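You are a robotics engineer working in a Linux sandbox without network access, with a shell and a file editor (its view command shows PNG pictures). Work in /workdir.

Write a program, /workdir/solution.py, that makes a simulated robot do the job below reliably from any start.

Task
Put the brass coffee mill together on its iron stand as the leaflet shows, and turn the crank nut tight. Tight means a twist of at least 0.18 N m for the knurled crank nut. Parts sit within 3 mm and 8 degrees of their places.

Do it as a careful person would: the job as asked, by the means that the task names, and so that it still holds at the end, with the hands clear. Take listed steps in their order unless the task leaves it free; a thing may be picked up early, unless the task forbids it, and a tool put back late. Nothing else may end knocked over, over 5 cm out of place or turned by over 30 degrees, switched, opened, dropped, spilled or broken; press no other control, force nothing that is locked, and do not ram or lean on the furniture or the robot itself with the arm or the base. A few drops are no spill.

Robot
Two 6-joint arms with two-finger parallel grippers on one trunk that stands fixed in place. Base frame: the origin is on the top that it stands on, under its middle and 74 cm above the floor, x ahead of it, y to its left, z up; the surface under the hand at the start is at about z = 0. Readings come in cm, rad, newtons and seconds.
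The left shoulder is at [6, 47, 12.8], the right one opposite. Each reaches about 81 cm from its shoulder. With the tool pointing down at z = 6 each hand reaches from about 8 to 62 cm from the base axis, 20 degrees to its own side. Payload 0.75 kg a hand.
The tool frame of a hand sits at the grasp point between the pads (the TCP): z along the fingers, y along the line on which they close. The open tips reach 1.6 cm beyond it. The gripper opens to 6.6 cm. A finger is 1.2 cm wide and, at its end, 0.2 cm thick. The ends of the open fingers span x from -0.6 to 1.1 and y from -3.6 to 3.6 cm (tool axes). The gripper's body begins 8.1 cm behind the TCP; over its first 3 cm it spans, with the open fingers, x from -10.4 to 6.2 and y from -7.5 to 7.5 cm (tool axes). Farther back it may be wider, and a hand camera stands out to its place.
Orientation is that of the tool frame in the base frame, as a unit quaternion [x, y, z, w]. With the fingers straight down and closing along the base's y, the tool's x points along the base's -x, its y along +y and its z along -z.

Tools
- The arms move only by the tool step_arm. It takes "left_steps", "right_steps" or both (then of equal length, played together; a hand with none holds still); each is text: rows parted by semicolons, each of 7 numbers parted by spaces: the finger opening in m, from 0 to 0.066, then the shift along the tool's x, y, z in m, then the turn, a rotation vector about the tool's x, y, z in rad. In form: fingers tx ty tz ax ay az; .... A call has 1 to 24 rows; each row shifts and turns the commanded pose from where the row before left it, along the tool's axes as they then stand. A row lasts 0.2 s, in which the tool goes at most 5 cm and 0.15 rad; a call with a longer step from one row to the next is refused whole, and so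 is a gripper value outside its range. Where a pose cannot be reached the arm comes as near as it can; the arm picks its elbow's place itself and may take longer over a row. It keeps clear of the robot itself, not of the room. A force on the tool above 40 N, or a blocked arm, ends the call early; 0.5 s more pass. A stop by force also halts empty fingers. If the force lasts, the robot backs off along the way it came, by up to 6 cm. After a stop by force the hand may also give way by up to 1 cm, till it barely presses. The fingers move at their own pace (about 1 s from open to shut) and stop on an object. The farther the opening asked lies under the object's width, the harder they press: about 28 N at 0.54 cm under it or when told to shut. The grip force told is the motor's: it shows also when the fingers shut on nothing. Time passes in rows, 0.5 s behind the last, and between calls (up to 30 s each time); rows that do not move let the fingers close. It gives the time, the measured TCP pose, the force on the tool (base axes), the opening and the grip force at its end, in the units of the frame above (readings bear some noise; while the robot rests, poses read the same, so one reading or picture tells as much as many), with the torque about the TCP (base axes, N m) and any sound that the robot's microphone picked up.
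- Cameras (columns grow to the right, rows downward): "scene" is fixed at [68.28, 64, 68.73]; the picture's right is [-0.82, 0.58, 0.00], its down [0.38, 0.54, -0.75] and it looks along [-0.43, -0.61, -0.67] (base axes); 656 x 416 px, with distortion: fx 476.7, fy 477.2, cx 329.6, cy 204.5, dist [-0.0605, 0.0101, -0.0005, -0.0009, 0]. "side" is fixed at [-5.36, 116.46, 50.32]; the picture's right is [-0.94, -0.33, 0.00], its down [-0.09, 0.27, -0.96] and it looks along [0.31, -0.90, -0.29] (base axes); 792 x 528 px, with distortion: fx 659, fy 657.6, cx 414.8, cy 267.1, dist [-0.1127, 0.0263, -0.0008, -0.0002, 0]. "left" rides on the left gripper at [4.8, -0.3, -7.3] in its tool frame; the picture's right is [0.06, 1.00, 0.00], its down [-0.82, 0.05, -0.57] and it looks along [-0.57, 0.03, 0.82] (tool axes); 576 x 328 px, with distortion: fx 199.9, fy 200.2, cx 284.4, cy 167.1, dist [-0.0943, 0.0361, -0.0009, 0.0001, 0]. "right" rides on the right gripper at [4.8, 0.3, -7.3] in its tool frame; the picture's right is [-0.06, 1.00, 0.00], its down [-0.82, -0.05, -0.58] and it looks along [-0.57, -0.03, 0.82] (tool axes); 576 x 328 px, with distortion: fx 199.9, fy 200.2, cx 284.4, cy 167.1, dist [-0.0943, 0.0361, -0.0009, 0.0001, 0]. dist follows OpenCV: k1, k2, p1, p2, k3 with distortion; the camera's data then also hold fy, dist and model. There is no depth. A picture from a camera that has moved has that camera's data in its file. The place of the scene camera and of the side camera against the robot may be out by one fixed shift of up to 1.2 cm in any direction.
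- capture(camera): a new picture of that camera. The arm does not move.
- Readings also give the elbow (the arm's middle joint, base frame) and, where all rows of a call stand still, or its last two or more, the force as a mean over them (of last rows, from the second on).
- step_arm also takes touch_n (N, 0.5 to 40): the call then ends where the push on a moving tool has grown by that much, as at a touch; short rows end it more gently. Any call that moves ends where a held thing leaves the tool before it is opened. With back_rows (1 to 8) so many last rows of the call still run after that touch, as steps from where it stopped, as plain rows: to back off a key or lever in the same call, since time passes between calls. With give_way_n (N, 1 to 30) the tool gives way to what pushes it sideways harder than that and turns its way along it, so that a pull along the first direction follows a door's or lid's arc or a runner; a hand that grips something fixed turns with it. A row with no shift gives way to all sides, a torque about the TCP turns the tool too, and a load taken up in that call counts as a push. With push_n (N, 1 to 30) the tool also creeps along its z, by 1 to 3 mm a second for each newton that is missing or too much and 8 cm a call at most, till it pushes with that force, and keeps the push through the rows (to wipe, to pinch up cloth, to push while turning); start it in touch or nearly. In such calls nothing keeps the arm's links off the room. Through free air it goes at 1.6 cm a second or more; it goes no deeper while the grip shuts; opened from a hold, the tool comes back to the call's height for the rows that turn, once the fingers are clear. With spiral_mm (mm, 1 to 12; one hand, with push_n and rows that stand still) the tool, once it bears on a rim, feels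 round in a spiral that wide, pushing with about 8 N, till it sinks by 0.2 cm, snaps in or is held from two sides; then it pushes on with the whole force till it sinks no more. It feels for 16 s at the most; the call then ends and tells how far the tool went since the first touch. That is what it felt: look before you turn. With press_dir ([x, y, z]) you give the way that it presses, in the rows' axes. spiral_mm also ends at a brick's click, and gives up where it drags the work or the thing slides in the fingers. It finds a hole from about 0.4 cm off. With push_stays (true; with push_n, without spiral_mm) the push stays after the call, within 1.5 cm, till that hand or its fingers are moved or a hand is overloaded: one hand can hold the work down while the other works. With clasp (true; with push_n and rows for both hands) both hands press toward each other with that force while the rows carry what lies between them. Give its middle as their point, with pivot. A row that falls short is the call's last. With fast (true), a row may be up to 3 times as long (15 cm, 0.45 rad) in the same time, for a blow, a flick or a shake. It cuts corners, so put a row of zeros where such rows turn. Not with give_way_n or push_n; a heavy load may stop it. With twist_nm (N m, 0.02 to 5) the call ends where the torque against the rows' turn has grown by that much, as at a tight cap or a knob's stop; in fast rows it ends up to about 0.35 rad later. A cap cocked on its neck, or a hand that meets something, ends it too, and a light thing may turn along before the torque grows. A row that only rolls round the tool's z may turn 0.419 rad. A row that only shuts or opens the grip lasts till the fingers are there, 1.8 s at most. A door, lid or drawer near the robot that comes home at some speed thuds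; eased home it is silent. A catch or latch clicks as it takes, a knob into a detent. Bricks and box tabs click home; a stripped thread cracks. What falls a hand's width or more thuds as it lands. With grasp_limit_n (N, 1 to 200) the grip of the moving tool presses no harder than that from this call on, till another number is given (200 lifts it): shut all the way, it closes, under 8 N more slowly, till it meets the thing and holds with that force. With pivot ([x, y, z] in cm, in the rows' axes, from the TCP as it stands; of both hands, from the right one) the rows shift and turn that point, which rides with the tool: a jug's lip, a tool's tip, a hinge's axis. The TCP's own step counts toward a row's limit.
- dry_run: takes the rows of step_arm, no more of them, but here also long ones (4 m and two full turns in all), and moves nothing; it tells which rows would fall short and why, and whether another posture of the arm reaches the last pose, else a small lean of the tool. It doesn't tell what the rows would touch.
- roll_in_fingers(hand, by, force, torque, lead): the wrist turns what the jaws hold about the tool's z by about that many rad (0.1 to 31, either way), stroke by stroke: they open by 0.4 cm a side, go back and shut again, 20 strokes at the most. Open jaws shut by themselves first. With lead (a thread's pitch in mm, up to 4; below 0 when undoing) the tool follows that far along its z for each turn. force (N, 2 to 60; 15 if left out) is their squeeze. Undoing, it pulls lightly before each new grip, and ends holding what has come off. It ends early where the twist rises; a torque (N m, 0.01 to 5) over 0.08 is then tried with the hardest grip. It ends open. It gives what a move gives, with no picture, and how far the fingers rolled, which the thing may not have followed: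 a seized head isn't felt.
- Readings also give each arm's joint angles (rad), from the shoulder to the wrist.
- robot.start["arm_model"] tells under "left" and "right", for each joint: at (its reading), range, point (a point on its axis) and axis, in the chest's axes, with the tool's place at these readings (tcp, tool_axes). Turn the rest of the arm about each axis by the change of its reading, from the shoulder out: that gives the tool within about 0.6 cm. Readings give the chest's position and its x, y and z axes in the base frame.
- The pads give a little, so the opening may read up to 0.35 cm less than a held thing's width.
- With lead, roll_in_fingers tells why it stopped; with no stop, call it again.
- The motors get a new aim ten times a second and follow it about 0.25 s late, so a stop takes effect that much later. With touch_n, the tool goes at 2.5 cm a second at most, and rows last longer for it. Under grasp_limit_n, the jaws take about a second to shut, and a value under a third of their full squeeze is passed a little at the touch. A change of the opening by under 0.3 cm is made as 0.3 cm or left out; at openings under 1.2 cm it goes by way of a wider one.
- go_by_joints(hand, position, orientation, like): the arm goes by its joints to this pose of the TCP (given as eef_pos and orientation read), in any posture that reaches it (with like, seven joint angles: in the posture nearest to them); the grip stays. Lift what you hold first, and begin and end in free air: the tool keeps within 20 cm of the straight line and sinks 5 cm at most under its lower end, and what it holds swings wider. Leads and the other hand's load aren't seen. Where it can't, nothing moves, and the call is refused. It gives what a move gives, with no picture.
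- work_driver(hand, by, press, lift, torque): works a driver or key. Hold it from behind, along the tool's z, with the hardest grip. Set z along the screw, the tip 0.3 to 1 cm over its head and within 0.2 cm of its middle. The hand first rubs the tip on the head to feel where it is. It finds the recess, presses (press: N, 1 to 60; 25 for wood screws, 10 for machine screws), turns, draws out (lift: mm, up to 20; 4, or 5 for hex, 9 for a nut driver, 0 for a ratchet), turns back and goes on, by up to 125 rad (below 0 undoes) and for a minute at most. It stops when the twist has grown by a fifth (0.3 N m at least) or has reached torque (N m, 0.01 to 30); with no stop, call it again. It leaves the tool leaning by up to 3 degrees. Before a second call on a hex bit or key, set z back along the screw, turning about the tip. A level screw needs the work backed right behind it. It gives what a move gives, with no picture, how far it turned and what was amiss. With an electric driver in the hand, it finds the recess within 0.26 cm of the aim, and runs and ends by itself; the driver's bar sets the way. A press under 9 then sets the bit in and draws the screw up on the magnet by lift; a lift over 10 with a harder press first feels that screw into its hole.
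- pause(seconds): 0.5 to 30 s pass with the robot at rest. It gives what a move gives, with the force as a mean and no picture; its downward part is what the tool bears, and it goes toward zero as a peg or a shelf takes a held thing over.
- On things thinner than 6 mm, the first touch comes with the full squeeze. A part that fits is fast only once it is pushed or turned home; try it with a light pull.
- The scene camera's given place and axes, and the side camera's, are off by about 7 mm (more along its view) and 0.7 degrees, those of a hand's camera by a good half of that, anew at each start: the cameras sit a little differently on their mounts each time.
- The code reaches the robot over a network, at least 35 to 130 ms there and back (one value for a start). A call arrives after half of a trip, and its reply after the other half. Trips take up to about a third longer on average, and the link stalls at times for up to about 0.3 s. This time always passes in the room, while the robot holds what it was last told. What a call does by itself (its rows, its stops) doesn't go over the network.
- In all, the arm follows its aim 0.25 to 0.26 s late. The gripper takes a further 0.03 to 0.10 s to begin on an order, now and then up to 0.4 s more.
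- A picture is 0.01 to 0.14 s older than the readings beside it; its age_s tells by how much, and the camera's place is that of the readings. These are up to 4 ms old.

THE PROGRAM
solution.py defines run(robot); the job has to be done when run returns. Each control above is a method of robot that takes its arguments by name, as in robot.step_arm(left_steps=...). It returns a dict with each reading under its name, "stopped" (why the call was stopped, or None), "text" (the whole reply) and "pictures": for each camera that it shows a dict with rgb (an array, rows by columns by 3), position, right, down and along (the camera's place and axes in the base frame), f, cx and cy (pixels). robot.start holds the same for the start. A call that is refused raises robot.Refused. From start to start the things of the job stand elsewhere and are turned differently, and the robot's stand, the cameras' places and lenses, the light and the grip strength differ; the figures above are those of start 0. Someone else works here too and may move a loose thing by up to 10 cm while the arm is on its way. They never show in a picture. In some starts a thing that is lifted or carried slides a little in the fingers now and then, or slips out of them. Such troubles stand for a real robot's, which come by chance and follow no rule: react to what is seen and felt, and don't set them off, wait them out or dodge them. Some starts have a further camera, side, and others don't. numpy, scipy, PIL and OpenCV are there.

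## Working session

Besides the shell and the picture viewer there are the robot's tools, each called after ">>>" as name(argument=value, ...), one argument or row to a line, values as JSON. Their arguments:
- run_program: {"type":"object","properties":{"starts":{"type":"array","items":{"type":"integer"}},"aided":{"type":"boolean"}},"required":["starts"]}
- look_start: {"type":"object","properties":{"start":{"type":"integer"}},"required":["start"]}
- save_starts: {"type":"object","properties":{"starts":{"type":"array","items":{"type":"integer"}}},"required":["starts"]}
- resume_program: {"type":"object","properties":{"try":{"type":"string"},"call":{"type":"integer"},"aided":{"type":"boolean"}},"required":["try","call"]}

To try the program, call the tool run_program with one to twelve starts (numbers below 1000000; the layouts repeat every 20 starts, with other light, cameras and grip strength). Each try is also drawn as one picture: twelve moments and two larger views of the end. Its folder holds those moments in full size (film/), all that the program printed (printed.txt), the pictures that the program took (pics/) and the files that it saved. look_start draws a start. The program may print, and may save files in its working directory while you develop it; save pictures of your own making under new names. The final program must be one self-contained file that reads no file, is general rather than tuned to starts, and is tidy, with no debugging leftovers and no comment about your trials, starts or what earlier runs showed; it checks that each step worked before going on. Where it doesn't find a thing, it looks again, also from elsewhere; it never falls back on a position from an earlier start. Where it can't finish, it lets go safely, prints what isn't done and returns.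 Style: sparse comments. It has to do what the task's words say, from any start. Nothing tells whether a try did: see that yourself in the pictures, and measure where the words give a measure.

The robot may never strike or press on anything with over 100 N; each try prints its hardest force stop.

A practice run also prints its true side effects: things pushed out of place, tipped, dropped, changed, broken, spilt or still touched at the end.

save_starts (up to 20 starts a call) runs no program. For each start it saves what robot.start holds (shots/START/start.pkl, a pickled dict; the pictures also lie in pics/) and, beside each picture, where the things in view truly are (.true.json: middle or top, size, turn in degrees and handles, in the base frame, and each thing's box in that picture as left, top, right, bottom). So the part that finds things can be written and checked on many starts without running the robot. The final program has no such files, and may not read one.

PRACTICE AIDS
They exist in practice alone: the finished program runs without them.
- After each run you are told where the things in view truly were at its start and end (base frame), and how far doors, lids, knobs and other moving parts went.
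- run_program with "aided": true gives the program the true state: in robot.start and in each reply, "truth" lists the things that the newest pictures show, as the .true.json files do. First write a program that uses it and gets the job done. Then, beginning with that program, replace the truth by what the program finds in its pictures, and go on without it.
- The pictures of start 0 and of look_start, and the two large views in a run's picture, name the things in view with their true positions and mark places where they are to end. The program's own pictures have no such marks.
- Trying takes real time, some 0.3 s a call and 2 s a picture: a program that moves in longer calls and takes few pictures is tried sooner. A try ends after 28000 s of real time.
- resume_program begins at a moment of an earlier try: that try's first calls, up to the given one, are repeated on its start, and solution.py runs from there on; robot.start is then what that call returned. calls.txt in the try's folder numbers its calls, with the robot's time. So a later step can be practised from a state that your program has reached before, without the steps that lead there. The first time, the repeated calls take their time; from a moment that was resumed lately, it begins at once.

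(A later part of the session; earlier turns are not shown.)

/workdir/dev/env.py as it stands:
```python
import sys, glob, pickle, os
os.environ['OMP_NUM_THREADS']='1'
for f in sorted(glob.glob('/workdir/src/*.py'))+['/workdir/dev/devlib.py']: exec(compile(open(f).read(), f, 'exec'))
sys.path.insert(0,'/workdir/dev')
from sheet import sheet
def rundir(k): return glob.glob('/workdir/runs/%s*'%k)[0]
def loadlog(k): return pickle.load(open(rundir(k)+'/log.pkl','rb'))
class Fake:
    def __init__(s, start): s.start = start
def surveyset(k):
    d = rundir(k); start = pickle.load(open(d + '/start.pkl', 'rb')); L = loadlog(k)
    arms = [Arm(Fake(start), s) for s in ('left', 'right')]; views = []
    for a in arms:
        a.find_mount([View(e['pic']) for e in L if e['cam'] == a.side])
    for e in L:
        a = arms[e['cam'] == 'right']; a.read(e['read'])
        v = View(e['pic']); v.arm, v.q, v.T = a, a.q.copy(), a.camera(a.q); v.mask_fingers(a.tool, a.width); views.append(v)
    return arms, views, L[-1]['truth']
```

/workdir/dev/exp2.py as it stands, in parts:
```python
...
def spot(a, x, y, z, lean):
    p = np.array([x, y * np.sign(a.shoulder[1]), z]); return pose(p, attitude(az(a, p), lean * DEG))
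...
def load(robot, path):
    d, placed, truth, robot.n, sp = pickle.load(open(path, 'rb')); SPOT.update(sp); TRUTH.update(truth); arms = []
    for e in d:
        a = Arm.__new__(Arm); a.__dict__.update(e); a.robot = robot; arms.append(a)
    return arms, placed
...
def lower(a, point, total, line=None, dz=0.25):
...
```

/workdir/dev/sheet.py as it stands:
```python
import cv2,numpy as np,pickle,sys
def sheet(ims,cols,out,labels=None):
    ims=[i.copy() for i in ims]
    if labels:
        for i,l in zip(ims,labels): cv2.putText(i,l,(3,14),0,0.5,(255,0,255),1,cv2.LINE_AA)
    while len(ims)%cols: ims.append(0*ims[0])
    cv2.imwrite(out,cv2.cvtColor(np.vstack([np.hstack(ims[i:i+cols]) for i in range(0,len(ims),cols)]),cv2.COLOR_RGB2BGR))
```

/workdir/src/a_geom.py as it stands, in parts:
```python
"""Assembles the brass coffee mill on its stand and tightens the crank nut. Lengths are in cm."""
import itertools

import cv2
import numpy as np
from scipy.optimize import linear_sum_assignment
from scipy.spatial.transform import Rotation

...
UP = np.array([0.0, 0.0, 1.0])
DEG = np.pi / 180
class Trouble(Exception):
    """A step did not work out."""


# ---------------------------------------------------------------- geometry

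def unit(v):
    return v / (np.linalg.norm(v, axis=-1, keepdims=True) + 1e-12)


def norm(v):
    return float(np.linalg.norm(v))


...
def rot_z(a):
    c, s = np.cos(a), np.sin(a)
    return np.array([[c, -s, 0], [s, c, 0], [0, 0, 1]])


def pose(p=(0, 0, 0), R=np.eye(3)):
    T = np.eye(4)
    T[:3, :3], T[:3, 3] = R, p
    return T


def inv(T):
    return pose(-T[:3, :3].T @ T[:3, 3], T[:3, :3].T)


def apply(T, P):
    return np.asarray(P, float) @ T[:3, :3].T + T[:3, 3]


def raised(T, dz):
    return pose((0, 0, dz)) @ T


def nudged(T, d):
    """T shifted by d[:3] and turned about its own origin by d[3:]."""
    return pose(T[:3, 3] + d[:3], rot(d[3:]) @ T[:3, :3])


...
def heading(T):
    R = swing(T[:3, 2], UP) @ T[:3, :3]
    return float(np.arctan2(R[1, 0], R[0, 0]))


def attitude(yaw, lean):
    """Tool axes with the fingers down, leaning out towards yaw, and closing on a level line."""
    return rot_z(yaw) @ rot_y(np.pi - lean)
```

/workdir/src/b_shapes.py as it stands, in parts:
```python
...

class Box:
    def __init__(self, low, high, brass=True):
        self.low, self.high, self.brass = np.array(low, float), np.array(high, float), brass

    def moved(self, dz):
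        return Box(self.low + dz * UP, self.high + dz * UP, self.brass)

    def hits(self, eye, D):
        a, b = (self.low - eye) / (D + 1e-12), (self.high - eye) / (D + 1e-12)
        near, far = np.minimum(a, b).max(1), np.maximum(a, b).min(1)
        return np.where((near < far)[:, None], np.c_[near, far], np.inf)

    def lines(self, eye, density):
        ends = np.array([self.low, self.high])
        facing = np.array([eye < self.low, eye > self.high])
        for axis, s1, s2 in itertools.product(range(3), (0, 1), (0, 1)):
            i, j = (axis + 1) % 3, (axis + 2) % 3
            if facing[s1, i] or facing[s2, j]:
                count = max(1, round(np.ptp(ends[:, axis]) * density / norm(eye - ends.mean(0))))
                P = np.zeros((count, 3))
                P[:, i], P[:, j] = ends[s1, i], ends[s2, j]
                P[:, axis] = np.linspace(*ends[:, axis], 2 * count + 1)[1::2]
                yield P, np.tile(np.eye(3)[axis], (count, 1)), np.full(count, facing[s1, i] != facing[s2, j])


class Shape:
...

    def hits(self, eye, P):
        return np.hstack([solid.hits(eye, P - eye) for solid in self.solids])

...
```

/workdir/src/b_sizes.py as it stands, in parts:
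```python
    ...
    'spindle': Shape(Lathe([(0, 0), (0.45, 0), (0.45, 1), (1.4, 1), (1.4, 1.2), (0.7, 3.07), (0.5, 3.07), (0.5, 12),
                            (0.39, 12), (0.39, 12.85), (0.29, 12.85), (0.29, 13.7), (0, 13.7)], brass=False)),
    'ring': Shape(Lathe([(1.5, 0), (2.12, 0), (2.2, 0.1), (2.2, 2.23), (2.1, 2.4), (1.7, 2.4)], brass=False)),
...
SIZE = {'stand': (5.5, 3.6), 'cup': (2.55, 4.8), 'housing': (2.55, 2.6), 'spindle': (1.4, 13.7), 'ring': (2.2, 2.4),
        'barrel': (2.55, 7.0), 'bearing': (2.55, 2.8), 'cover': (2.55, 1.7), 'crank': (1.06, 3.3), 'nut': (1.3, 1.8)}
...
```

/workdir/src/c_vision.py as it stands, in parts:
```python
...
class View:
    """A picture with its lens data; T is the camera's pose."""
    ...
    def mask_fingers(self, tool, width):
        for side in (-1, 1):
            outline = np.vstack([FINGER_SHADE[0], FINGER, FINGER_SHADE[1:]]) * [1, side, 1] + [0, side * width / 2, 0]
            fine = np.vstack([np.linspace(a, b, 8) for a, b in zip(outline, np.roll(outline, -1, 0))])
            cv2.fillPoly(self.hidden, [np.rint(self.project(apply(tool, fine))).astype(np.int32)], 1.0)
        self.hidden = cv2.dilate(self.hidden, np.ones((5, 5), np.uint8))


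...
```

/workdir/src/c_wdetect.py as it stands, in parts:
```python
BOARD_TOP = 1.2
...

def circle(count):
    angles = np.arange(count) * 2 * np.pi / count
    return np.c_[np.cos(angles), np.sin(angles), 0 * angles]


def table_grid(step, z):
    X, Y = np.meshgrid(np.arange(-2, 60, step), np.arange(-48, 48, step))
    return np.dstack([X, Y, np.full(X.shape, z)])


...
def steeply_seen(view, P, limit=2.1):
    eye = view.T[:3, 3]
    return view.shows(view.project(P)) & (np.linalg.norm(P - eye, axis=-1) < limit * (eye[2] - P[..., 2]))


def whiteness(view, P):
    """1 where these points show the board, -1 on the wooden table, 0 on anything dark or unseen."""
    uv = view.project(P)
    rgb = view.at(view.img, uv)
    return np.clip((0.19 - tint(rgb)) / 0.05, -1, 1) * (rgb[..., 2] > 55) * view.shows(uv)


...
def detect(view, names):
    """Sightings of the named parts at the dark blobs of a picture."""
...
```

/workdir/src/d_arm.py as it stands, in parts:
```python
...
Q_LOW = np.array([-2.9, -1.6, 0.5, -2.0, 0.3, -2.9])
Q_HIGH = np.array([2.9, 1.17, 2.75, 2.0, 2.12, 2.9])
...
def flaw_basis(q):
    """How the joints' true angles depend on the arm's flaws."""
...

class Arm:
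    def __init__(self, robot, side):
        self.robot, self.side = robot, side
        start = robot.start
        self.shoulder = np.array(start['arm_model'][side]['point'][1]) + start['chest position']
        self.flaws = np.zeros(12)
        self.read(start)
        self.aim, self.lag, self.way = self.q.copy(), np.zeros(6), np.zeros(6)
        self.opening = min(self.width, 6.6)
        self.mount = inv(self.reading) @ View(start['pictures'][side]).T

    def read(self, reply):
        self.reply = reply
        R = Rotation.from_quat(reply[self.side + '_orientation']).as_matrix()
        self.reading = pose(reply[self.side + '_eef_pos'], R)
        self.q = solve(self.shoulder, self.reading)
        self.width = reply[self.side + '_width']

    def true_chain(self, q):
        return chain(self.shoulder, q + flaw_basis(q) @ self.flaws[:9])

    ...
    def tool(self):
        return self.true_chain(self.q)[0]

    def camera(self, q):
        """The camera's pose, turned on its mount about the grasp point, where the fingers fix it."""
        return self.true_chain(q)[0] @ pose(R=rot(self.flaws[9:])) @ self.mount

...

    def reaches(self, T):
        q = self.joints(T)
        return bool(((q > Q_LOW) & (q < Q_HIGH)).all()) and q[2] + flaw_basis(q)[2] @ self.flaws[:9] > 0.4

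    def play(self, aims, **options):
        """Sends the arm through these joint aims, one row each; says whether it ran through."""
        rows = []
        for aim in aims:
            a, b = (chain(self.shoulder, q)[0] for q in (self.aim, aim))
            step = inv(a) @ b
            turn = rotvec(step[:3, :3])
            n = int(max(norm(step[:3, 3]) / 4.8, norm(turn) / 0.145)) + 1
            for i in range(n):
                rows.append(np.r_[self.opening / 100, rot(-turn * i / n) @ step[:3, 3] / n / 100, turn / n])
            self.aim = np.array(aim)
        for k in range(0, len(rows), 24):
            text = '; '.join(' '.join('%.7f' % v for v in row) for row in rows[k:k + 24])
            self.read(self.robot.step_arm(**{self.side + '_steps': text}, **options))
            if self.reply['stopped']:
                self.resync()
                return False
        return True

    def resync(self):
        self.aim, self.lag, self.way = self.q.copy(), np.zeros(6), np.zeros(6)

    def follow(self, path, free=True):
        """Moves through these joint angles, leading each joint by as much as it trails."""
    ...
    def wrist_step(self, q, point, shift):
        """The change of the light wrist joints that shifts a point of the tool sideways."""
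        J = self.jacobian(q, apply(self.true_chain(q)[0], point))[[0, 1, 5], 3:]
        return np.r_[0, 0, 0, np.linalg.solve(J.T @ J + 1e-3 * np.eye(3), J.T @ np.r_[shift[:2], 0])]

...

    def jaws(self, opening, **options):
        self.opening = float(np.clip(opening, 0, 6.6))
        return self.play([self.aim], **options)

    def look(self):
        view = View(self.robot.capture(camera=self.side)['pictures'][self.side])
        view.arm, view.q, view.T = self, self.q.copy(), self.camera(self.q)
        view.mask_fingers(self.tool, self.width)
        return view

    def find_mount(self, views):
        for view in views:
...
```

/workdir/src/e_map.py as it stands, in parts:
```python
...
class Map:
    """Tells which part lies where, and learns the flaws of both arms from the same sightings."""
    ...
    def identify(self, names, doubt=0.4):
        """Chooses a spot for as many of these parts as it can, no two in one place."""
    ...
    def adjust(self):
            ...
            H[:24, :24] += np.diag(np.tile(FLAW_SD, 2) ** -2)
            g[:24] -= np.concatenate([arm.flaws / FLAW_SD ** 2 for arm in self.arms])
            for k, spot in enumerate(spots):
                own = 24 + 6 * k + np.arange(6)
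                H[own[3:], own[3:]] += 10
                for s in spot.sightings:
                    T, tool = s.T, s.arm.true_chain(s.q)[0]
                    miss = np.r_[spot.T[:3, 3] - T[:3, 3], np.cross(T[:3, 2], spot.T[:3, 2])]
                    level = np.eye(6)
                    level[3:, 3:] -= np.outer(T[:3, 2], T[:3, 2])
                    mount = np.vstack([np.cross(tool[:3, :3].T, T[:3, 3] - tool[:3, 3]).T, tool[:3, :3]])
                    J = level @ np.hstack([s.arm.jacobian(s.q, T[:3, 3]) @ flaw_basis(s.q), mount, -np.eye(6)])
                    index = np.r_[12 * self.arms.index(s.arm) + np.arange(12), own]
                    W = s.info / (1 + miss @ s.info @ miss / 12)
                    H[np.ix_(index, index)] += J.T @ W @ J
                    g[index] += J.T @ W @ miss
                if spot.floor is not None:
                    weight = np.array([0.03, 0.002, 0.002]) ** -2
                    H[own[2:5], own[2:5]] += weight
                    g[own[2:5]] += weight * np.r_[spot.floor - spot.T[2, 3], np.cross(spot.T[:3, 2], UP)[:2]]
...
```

```bash
cd /workdir && python3 - <<'EOF'
import re
p='src/a_geom.py'; s=open(p).read()
s=s.replace('''import itertools

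import cv2
import numpy as np
from scipy.optimize import linear_sum_assignment
''','''import copy
import functools
import itertools

import cv2
import numpy as np
''')
s=s.replace('''    """A step did not work out."""
''','''    """A step did not work out."""


class Lost(Trouble):
    """A part is not where it was, or no longer in the fingers."""

    def __init__(self, name, place):
        super().__init__('the %s is not where it was' % name)
        self.name, self.place = name, place
''')
s=s.replace('''def nudged(T, d):''','''def backed(T, distance):
    return T @ pose((0, 0, -distance))


def nudged(T, d):''')
s=s.replace('''def attitude(yaw, lean):''','''def level(yaw):
    return np.array([np.cos(yaw), np.sin(yaw), 0.0])


def circle(count):
    return np.array([level(2 * np.pi * k / count) for k in range(count)])


def attitude(yaw, lean):''')
open(p,'w').write(s)

p='src/c_wdetect.py'; s=open(p).read()
s=s.replace('''def circle(count):
    angles = np.arange(count) * 2 * np.pi / count
    return np.c_[np.cos(angles), np.sin(angles), 0 * angles]


''','')
open(p,'w').write(s)

p='src/e_map.py'; s=open(p).read()
s=s.replace("level = np.eye(6)\n                    level[3:, 3:] -=","unturned = np.eye(6)\n                    unturned[3:, 3:] -=").replace("J = level @ np.hstack","J = unturned @ np.hstack")
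open(p,'w').write(s)

p='src/b_sizes.py'; s=open(p).read()
s=s.replace("(0.39, 12), (0.39, 12.85), (0.29, 12.85), (0.29, 13.7), (0, 13.7)], brass=False)),","(0.42, 12), (0.42, 12.85), (0.29, 12.85), (0.29, 13.55), (0.2, 13.7), (0, 13.7)],\n                           brass=False)),")
s=s.rstrip('\n')+'''
PAD = np.array([0.35, 0.0, 1.1])


@functools.lru_cache(None)
def gripper(width):
    """Boxes in the tool frame that enclose the gripper."""
    boxes = [Box((-2.6, -7.5, -10.5), (2.2, 7.5, -8.1)), Box((-10.4, -2.4, -14), (-2.6, 2.4, -10)),
             Box((2.2, -1.8, -10.5), (6.2, 1.8, -7.2)), Box((-3.6, -3.6, -23), (3.6, 3.6, -10.5))]
    for x0, x1, thick, z0, z1 in ((-0.3, 0.9, 0.4, 0.7, 1.6), (-0.9, 1.3, 1.1, -0.8, 0.7),
                                  (-1.7, 1.7, 2.0, -2.8, -0.8), (-2.8, 2.4, 3.0, -8.1, -2.8)):
        boxes += [Box((x0, y, z0), (x1, y + thick, z1)) for y in (width / 2, -width / 2 - thick)]
    return Shape(*boxes)


# Plain solids that enclose each part, for keeping clear of it.
BULK = {name: Shape(Drum(*size)) for name, size in SIZE.items()}
BULK.update(stand=Shape(Drum(5.5, 1.4), Drum(3.5, 3.6)), spindle=Shape(Drum(1.4, 3), Drum(0.5, 13.7)),
            crank=Shape(Drum(1.06, 0.95), Box((0.9, -0.57, 0), (7.3, 0.57, 0.32)), Drum(1, 3.3, 7.27)))


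'''
open(p,'w').write(s)

p='src/b_shapes.py'; s=open(p).read()
s=s.replace('''class Box:
    def __init__(self, low, high, brass=True):
        self.low, self.high, self.brass = np.array(low, float), np.array(high, float), brass

    def moved(self, dz):
        return Box(self.low + dz * UP, self.high + dz * UP, self.brass)
''','''def outside(*excess):
    """Signed distance from a solid, given how far points lie beyond each of its bounds."""
    return np.sqrt(sum(np.maximum(e, 0) ** 2 for e in excess)) + np.minimum(functools.reduce(np.maximum, excess), 0)


class Drum:
    def __init__(self, radius, height, x=0.0):
        self.radius, self.height, self.x = radius, height, x

    def distance(self, P):
        x, y, z = P.T
        return outside(np.hypot(x - self.x, y) - self.radius, np.abs(z - self.height / 2) - self.height / 2)

    def skin(self):
        heights = np.linspace(0, self.height, int(self.height / 2.5) + 2)
        return np.vstack([circle(12) * self.radius + (self.x, 0, z) for z in heights])


class Box:
    def __init__(self, low, high, brass=True):
        self.low, self.high, self.brass = np.array(low, float), np.array(high, float), brass

    def moved(self, dz):
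        return Box(self.low + dz * UP, self.high + dz * UP, self.brass)

    def distance(self, P):
        return outside(*(np.abs(P - (self.low + self.high) / 2) - (self.high - self.low) / 2).T)

    def skin(self):
        P = np.array(list(itertools.product(*(np.linspace(a, b, int((b - a) / 2.6) + 2)
                                              for a, b in zip(self.low, self.high)))))
        return P[self.distance(P) > -0.01]
''')
s=s.replace('''    def hits(self, eye, P):
        return np.hstack(''','''    @functools.cached_property
    def skin(self):
        return np.vstack([solid.skin() for solid in self.solids])

    def distance(self, T, P):
        P = apply(inv(T), P)
        return functools.reduce(np.minimum, (solid.distance(P) for solid in self.solids))

    def hits(self, eye, P):
        return np.hstack(''')
open(p,'w').write(s)

p='src/d_arm.py'; s=open(p).read()
s=s.replace('''class Arm:
    def __init__(self, robot, side):
        self.robot, self.side = robot, side''','''def strain(q):
    """How awkward a posture is; infinite beyond the joints' ranges."""
    if ((q < Q_LOW) | (q > Q_HIGH)).any():
        return np.inf
    return (10 * max(0, 0.8 - q[2]) + 6 * max(0, 0.55 - q[4]) + 6 * max(0, q[4] - 1.95) + 6 * max(0, q[2] - 2.5)
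            + 0.6 * q[3] ** 2 + 0.3 * q[5] ** 2)


class Arm:
    def __init__(self, robot, side):
        self.robot, self.side = robot, side
        self.part, self.hold, self.grip_width = None, None, 0.0''')
s=s.replace('''    def reaches(self, T):
        q = self.joints(T)
        return bool(((q > Q_LOW) & (q < Q_HIGH)).all()) and q[2] + flaw_basis(q)[2] @ self.flaws[:9] > 0.4

''','''    def nearest(self, T):
        """Joint angles for this pose, drawn in towards the shoulder as far as the reach demands."""
        inward = -level(self.azimuth(T[:3, 3]))
        for k in range(40):
            q = self.joints(pose(inward * k * 0.5) @ T)
            if q[2] > 0.65:
                break
        return np.clip(q, Q_LOW + 0.02, Q_HIGH - 0.02)

    def azimuth(self, point):
        return float(np.arctan2(point[1] - self.shoulder[1], point[0] - self.shoulder[0]))

    def over(self, point, lean, turn=0.0):
        return pose(point, attitude(self.azimuth(point) + turn * DEG, lean * DEG))

    @property
    def shape(self):
        return gripper(round(self.width if self.part else self.opening, 1))

    def skin(self, q):
        """Points on the hand, on what it holds and under the forearm."""
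        T, joints, _ = self.true_chain(q)
        held = [apply(T @ self.hold, BULK[self.part].skin)] if self.part else []
        return np.vstack([apply(T, self.shape.skin), np.linspace(joints[2], joints[3], 8) - 4 * UP, *held])

''')
s=s.replace('''            self.read(self.robot.step_arm(**{self.side + '_steps': text}, **options))
            if self.reply['stopped']:
                self.resync()
                return False
        return True
''','''            before = self.tool
            self.read(self.robot.step_arm(**{self.side + '_steps': text}, **options))
            if self.reply['stopped']:
                self.resync()
            if self.part and self.width < self.grip_width - 0.7:
                name, self.part = self.part, None
                raise Lost(name, (before[:3, 3] + self.tool[:3, 3]) / 2)
            if self.reply['stopped']:
                return False
        return True
''')
s=s.replace('''    def jaws(self, opening, **options):''','''    def lower(self, point, depth):
        """Takes a point of the tool straight down, this deep or until it is held up; returns how deep it got."""
        top, asked, gone, lag = apply(self.tool, point), 0.0, 0.0, self.lag
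        while gone < depth - 0.08 and asked - gone < 0.7:
            step = np.clip(depth - gone, 0.15, 1.4 if 1.0 < gone < depth - 1.6 else 0.35)
            q = self.joints(raised(self.tool, -step))
            if not self.follow([q + self.wrist_step(q, point, 0.8 * (top - apply(self.tool, point)))]):
                return top[2] - apply(self.tool, point)[2]
            asked, before, gone = asked + step, gone, top[2] - apply(self.tool, point)[2]
            if gone - before > 0.7 * step:
                asked, lag = gone, self.lag
        if asked - gone > 0.3:
            self.lag = lag
            self.follow([self.q])
        return gone

    def jaws(self, opening, **options):''')
s=s.replace('''        view.mask_fingers(self.tool, self.width)
        return view
''','''        view.mask_fingers(self.tool, self.width)
        self.view = view
        return view
''')
open(p,'w').write(s)
EOF
cat > src/f_room.py <<'EOF'
# ---------------------------------------------------------------- room

MARGIN = 2.5
POLE = Shape(Drum(5, 6), Drum(2.5, 80))


def find_board(views):
    """The board's pose, from its near edge and its ends; behind it stands the leaflet, which is white too."""
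    P = table_grid(0.5, BOARD_TOP)
    seen = [steeply_seen(view, P) for view in views]
    white = (sum(whiteness(view, P) * s for view, s in zip(views, seen)) / (sum(seen) + 0.3)).astype(np.float32)
    X, Y = np.meshgrid(np.arange(-22, 22.1, 0.5), np.arange(-38, 38.1, 0.5))
    best = (-np.inf, None)
    for yaw in np.arange(-12, 13, 1.5) * DEG:
        x, y = X * np.cos(yaw) + Y * np.sin(yaw), Y * np.cos(yaw) - X * np.sin(yaw)
        beyond = outside(-15 - x, np.abs(y) - 30)
        pattern = np.clip(-4 * beyond, -1, 1) * (np.abs(beyond) < 4) * (x < 14)
        match = cv2.filter2D(white, -1, pattern.astype(np.float32), borderType=cv2.BORDER_CONSTANT)
        if match.max() > best[0]:
            best = (match.max(), pose(P.reshape(-1, 3)[match.argmax()] * [1, 1, 0], rot_z(yaw)))
    return best[1]


class Room:
    """What the hands have to keep clear of, and ways around it."""

    def __init__(self, arms):
        self.arms, self.map, self.board = arms, Map(arms), None
        self.stack = {'stand': np.eye(4)}

    def other(self, arm):
        return self.arms[1 - self.arms.index(arm)]

    @property
    def stand(self):
        return pose(self.map.spots['stand'].T[:3, 3])

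    def things(self):
        things = {name: spot.T for name, spot in self.map.spots.items()}
        if 'stand' in things:
            things.update({name: self.stand @ T for name, T in self.stack.items()})
        return things

    def above_floor(self, P):
        x, y, z = apply(inv(self.board), P).T
        return np.minimum(z, outside(np.abs(x) - 15, np.abs(y) - 30, z - BOARD_TOP))

    def distance(self, P, without=()):
        """How far points are from the leaflet, the camera pole and the parts."""
        x, y, z = apply(inv(self.board), P).T
        d = np.minimum(outside(0.891 * (16 - x) + 0.454 * z, np.abs(y) - 25, z - 26.5), POLE.distance(np.eye(4), P))
        for name, T in self.things().items():
            low = P[:, 2] < T[2, 3] + SIZE[name][1] + 6
            if name not in without and low.any():
                d[low] = np.minimum(d[low], BULK[name].distance(T, P[low]))
        return d

    def from_arm(self, arm, q, P):
        T, joints, _ = arm.true_chain(q)
        d = np.min([np.linalg.norm(P - c, axis=1) for c in np.linspace(joints[2], joints[3], 7)], 0) - 4.5
        near = np.linalg.norm(P - apply(T, (0, 0, -10)), axis=1) < 21
        if near.any():
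            d[near] = np.minimum(d[near], arm.shape.distance(T, P[near]))
            if arm.part:
                d[near] = np.minimum(d[near], BULK[arm.part].distance(T @ arm.hold, P[near]))
        return d

    def clearance(self, arm, path):
        """The room that an arm has at each posture of a path."""
        P, other = np.vstack([arm.skin(q) for q in path]), self.other(arm)
        d = np.min([self.distance(P), self.above_floor(P), self.from_arm(other, other.q, P) - 1], 0)
        return d.reshape(len(path), -1).min(1)

    def route(self, arm, goal):
        """The shortest of a number of ways to a posture, each by two points in the air, that keeps clear."""
        def travel(a, b):
            return np.linalg.norm(arm.skin(a)[::20] - arm.skin(b)[::20], axis=1).max()

        def between(a, b):
            return list(np.linspace(a, b, int(travel(a, b) / 2.4) + 2)[1:])

        def crowding(path):
            return 6 * (np.maximum(MARGIN - self.clearance(arm, path), 0) ** 2).sum()

        def ways_out(q):
            T, inward = arm.true_chain(q)[0], -level(q[0])
            yield 0.0, [q]
            for lift, pull in itertools.product((4, 9, 15, 22), (0, 12)):
                shares = np.linspace(0, 1, int(np.hypot(lift, pull) / 2.2) + 2)[1:]
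                path = [q] + [arm.nearest(pose(s * lift * UP + s * s * pull * inward) @ T) for s in shares]
                yield np.hypot(lift, pull) + crowding(path[1:]), path

        ways = [(a + b + travel(out[-1], back[-1]), out, back)
                for (a, out), (b, back) in itertools.product(ways_out(arm.q), ways_out(goal))]
        best = (np.inf, None)
        for cost, out, back in sorted(ways, key=lambda way: way[0]):
            if cost < best[0]:
                middle = between(out[-1], back[-1])
                best = min(best, (cost + crowding(middle), out[1:] + middle + back[-2::-1]), key=lambda way: way[0])
        room = self.clearance(arm, [arm.q] + best[1])
        if room.min() < min(room[0], room[-1], 0.8) - 0.4:
            raise Trouble('no free way for the %s hand' % arm.side)
        return best[1]

    def go(self, arm, T):
        if not arm.follow(self.route(arm, arm.nearest(T) if strain(arm.joints(T)) == np.inf else arm.joints(T))):
            raise Trouble('the %s hand was stopped on its way' % arm.side)


EOF
python3 - <<'EOF'
exec(open('/workdir/dev/env.py').read())
for k in (0,2,3,4,6,8,10,11,14,15,16,19):
    arms, views, truth = surveyset('012_start%d/' % k)
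    M = Map(arms); S = pickle.load(open('/workdir/dev/sight_%d.pkl' % k, 'rb')) if False else None
    t0 = time.time()
    for v in views: M.sightings += detect(v, ['stand', 'barrel', 'cup', 'cover'])
    M.identify(['stand'], 2.5); M.identify(['stand'], 1.0)
    for d in (1.0, .6, .4): M.identify(['stand', 'barrel', 'cup', 'cover'], d)
    for v in views: v.T = v.arm.camera(v.q)
    t1 = time.time(); B = find_board(views)
    lay = pickle.load(open('/workdir/dev/layouts.pkl', 'rb'))[k]; b = lay.get('white prep board', dict(centre=[22, 2, 0]))['centre']
    print(k, B[:2, 3] - b[:2], '%.1f' % (heading(B) / DEG), 'stand err', M.spots['stand'].T[:2, 3] - truth['stand']['centre'][:2], '%.1f %.1f' % (t1 - t0, time.time() - t1))
EOF
```

```text
Traceback (most recent call last):
  File "<stdin>", line 3, in <module>
  File "<string>", line 11, in surveyset
FileNotFoundError: [Errno 2] No such file or directory: '/workdir/runs/012_start0/film/start.pkl'
```

```bash
cd /workdir && sed -i "s|def rundir(k): .*|def rundir(k): return sorted(glob.glob('/workdir/runs/%s*'%k), key=len)[0]|" dev/env.py && cat > dev/brd.py <<'EOF'
exec(open('/workdir/dev/env.py').read())
for k in (0,2,3,4,6,8,10,11,14,15,16,19):
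    arms, views, truth = surveyset('012_start%d' % k)
    M = Map(arms)
    t0 = time.time()
    for v in views: M.sightings += detect(v, ['stand', 'barrel', 'cup', 'cover'])
    M.identify(['stand'], 2.5); M.identify(['stand'], 1.0)
    for d in (1.0, .6, .4): M.identify(['stand', 'barrel', 'cup', 'cover'], d)
    for v in views: v.T = v.arm.camera(v.q)
    t1 = time.time(); B = find_board(views)
    lay = pickle.load(open('/workdir/dev/layouts.pkl', 'rb'))[k]; b = lay.get('white prep board', dict(centre=[22, 2, 0]))['centre']
    print(k, B[:2, 3] - b[:2], '%.1f' % (heading(B) / DEG), 'stand err', M.spots['stand'].T[:2, 3] - truth['stand']['centre'][:2], '%.1f %.1f' % (t1 - t0, time.time() - t1))
EOF
python3 dev/brd.py
```

```text
0 [0. 0.] 1.5 stand err [0.36 0.18] 12.8 0.1
2 [0.5 0. ] -1.5 stand err [ 0.69 -0.26] 10.4 0.1
3 [ 0.5 -0.5] -1.5 stand err [ 0.9  -0.42] 15.7 0.1
4 [ 0.5 -0.5] -1.5 stand err [ 0.36 -0.31] 14.6 0.1
6 [0.  0.5] 1.5 stand err [-0.16  0.32] 15.3 0.1
8 [ 0.5 -0.5] -1.5 stand err [ 0.98 -0.35] 12.3 0.1
10 [ 1.  -0.5] -1.5 stand err [ 0.82 -0.33] 10.5 0.1
11 [0.  0.5] 1.5 stand err [0.01 0.32] 14.1 0.1
14 [0.  0.5] 1.5 stand err [-0.11  0.33] 12.0 0.1
15 [0. 0.] 1.5 stand err [0.09 0.09] 14.2 0.1
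16 [0.5 0.5] 1.5 stand err [0.32 0.29] 10.4 0.1
19 [-0.5  0.5] 1.5 stand err [-0.02  0.44] 13.7 0.1
```

```bash
cd /workdir && python3 - <<'EOF'
p='src/f_room.py'; s=open(p).read()
s=s.replace("for yaw in np.arange(-12, 13, 1.5) * DEG:","for yaw in np.arange(-12, 13) * DEG:")
s=s.replace("pattern = np.clip(-4 * beyond, -1, 1) * (np.abs(beyond) < 4) * (x < 14)","pattern = -beyond * np.exp(-beyond ** 2 / 5) * np.clip(14 - x, 0, 1)")
open(p,'w').write(s)
EOF
cat > dev/chk.py <<'EOF'
exec(open('/workdir/dev/env.py').read())
L = loadlog('015'); out = []
def rd(e):
    r = e['read']; s = e['cam']; return pose(r[s + '_eef_pos'], Rotation.from_quat(r[s + '_orientation']).as_matrix())
for side in ('left', 'right'):
    M = np.array([inv(rd(e)) @ View(e['pic']).T for e in L if e['cam'] == side]); med = np.median(M, 0)
    d = np.linalg.norm(M[:, :3, 3] - med[:3, 3], axis=1); a = np.linalg.norm(M[:, :3, :3] - med[:3, :3], axis=(1, 2)) / 1.414 / DEG
    print(side, 'pos', np.percentile(d, [25, 50, 75, 90, 100]).round(3), 'ang', np.percentile(a, [25, 50, 75, 90, 100]).round(3))
print({k: v for k, v in L[3]['pic'].items() if k != 'rgb'}); print({k: v for k, v in L[3]['read'].items() if k.startswith('left')})
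EOF
python3 dev/chk.py
```

```text
left pos [0.03 0.04 0.04 0.05 0.07] ang [0.06 0.08 0.09 0.11 0.14]
right pos [0.04 0.05 0.07 0.13 0.14] ang [0.07 0.09 0.11 0.14 0.15]
{'position': array([38.32,  2.91, 15.32]), 'right': array([ 0.75,  0.66, -0.01]), 'down': array([ 0.33, -0.37,  0.87]), 'along': array([ 0.56, -0.66, -0.5 ]), 'f': 199.9, 'cx': 284.4, 'cy': 167.1, 'fy': 200.2, 'dist': array([-0.09,  0.04, -0.  ,  0.  ,  0.  ]), 'model': 'radial', 'age_s': 0.034}
{'left_eef_pos': [43.14, -2.82, 10.64], 'left_orientation': [0.43, 0.877, -0.088, 0.197], 'left_contact_force': [-1.0, -2.2, -4.8], 'left_wrist_torque': [-0.07, -0.03, -0.03], 'left_width': 5.02, 'left_grip_force': 33.1, 'left_joint angles': [0.939, 0.702, 0.0, 0.974, -0.031, 1.033, 0.035], 'left_elbow': [20.1, 27.69, 31.91], "left joints allow a turn about the tool's z of": [2.967, -2.967]}
```

```bash
cd /workdir && python3 - <<'EOF'
import pickle
L = pickle.load(open('/workdir/runs/015_start3/log.pkl','rb'))
print(L[3]['pic']['right'].tolist(), L[3]['pic']['position'].tolist())
EOF
tail -5 src/f_room.py; ls src
```

```text
[0.7547, 0.656, -0.0095] [38.32, 2.91, 15.32]
    def go(self, arm, T):
        if not arm.follow(self.route(arm, arm.nearest(T) if strain(arm.joints(T)) == np.inf else arm.joints(T))):
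            raise Trouble('the %s hand was stopped on its way' % arm.side)


a_geom.py
b_shapes.py
b_sizes.py
c_vision.py
c_wdetect.py
d_arm.py
e_map.py
f_room.py
```

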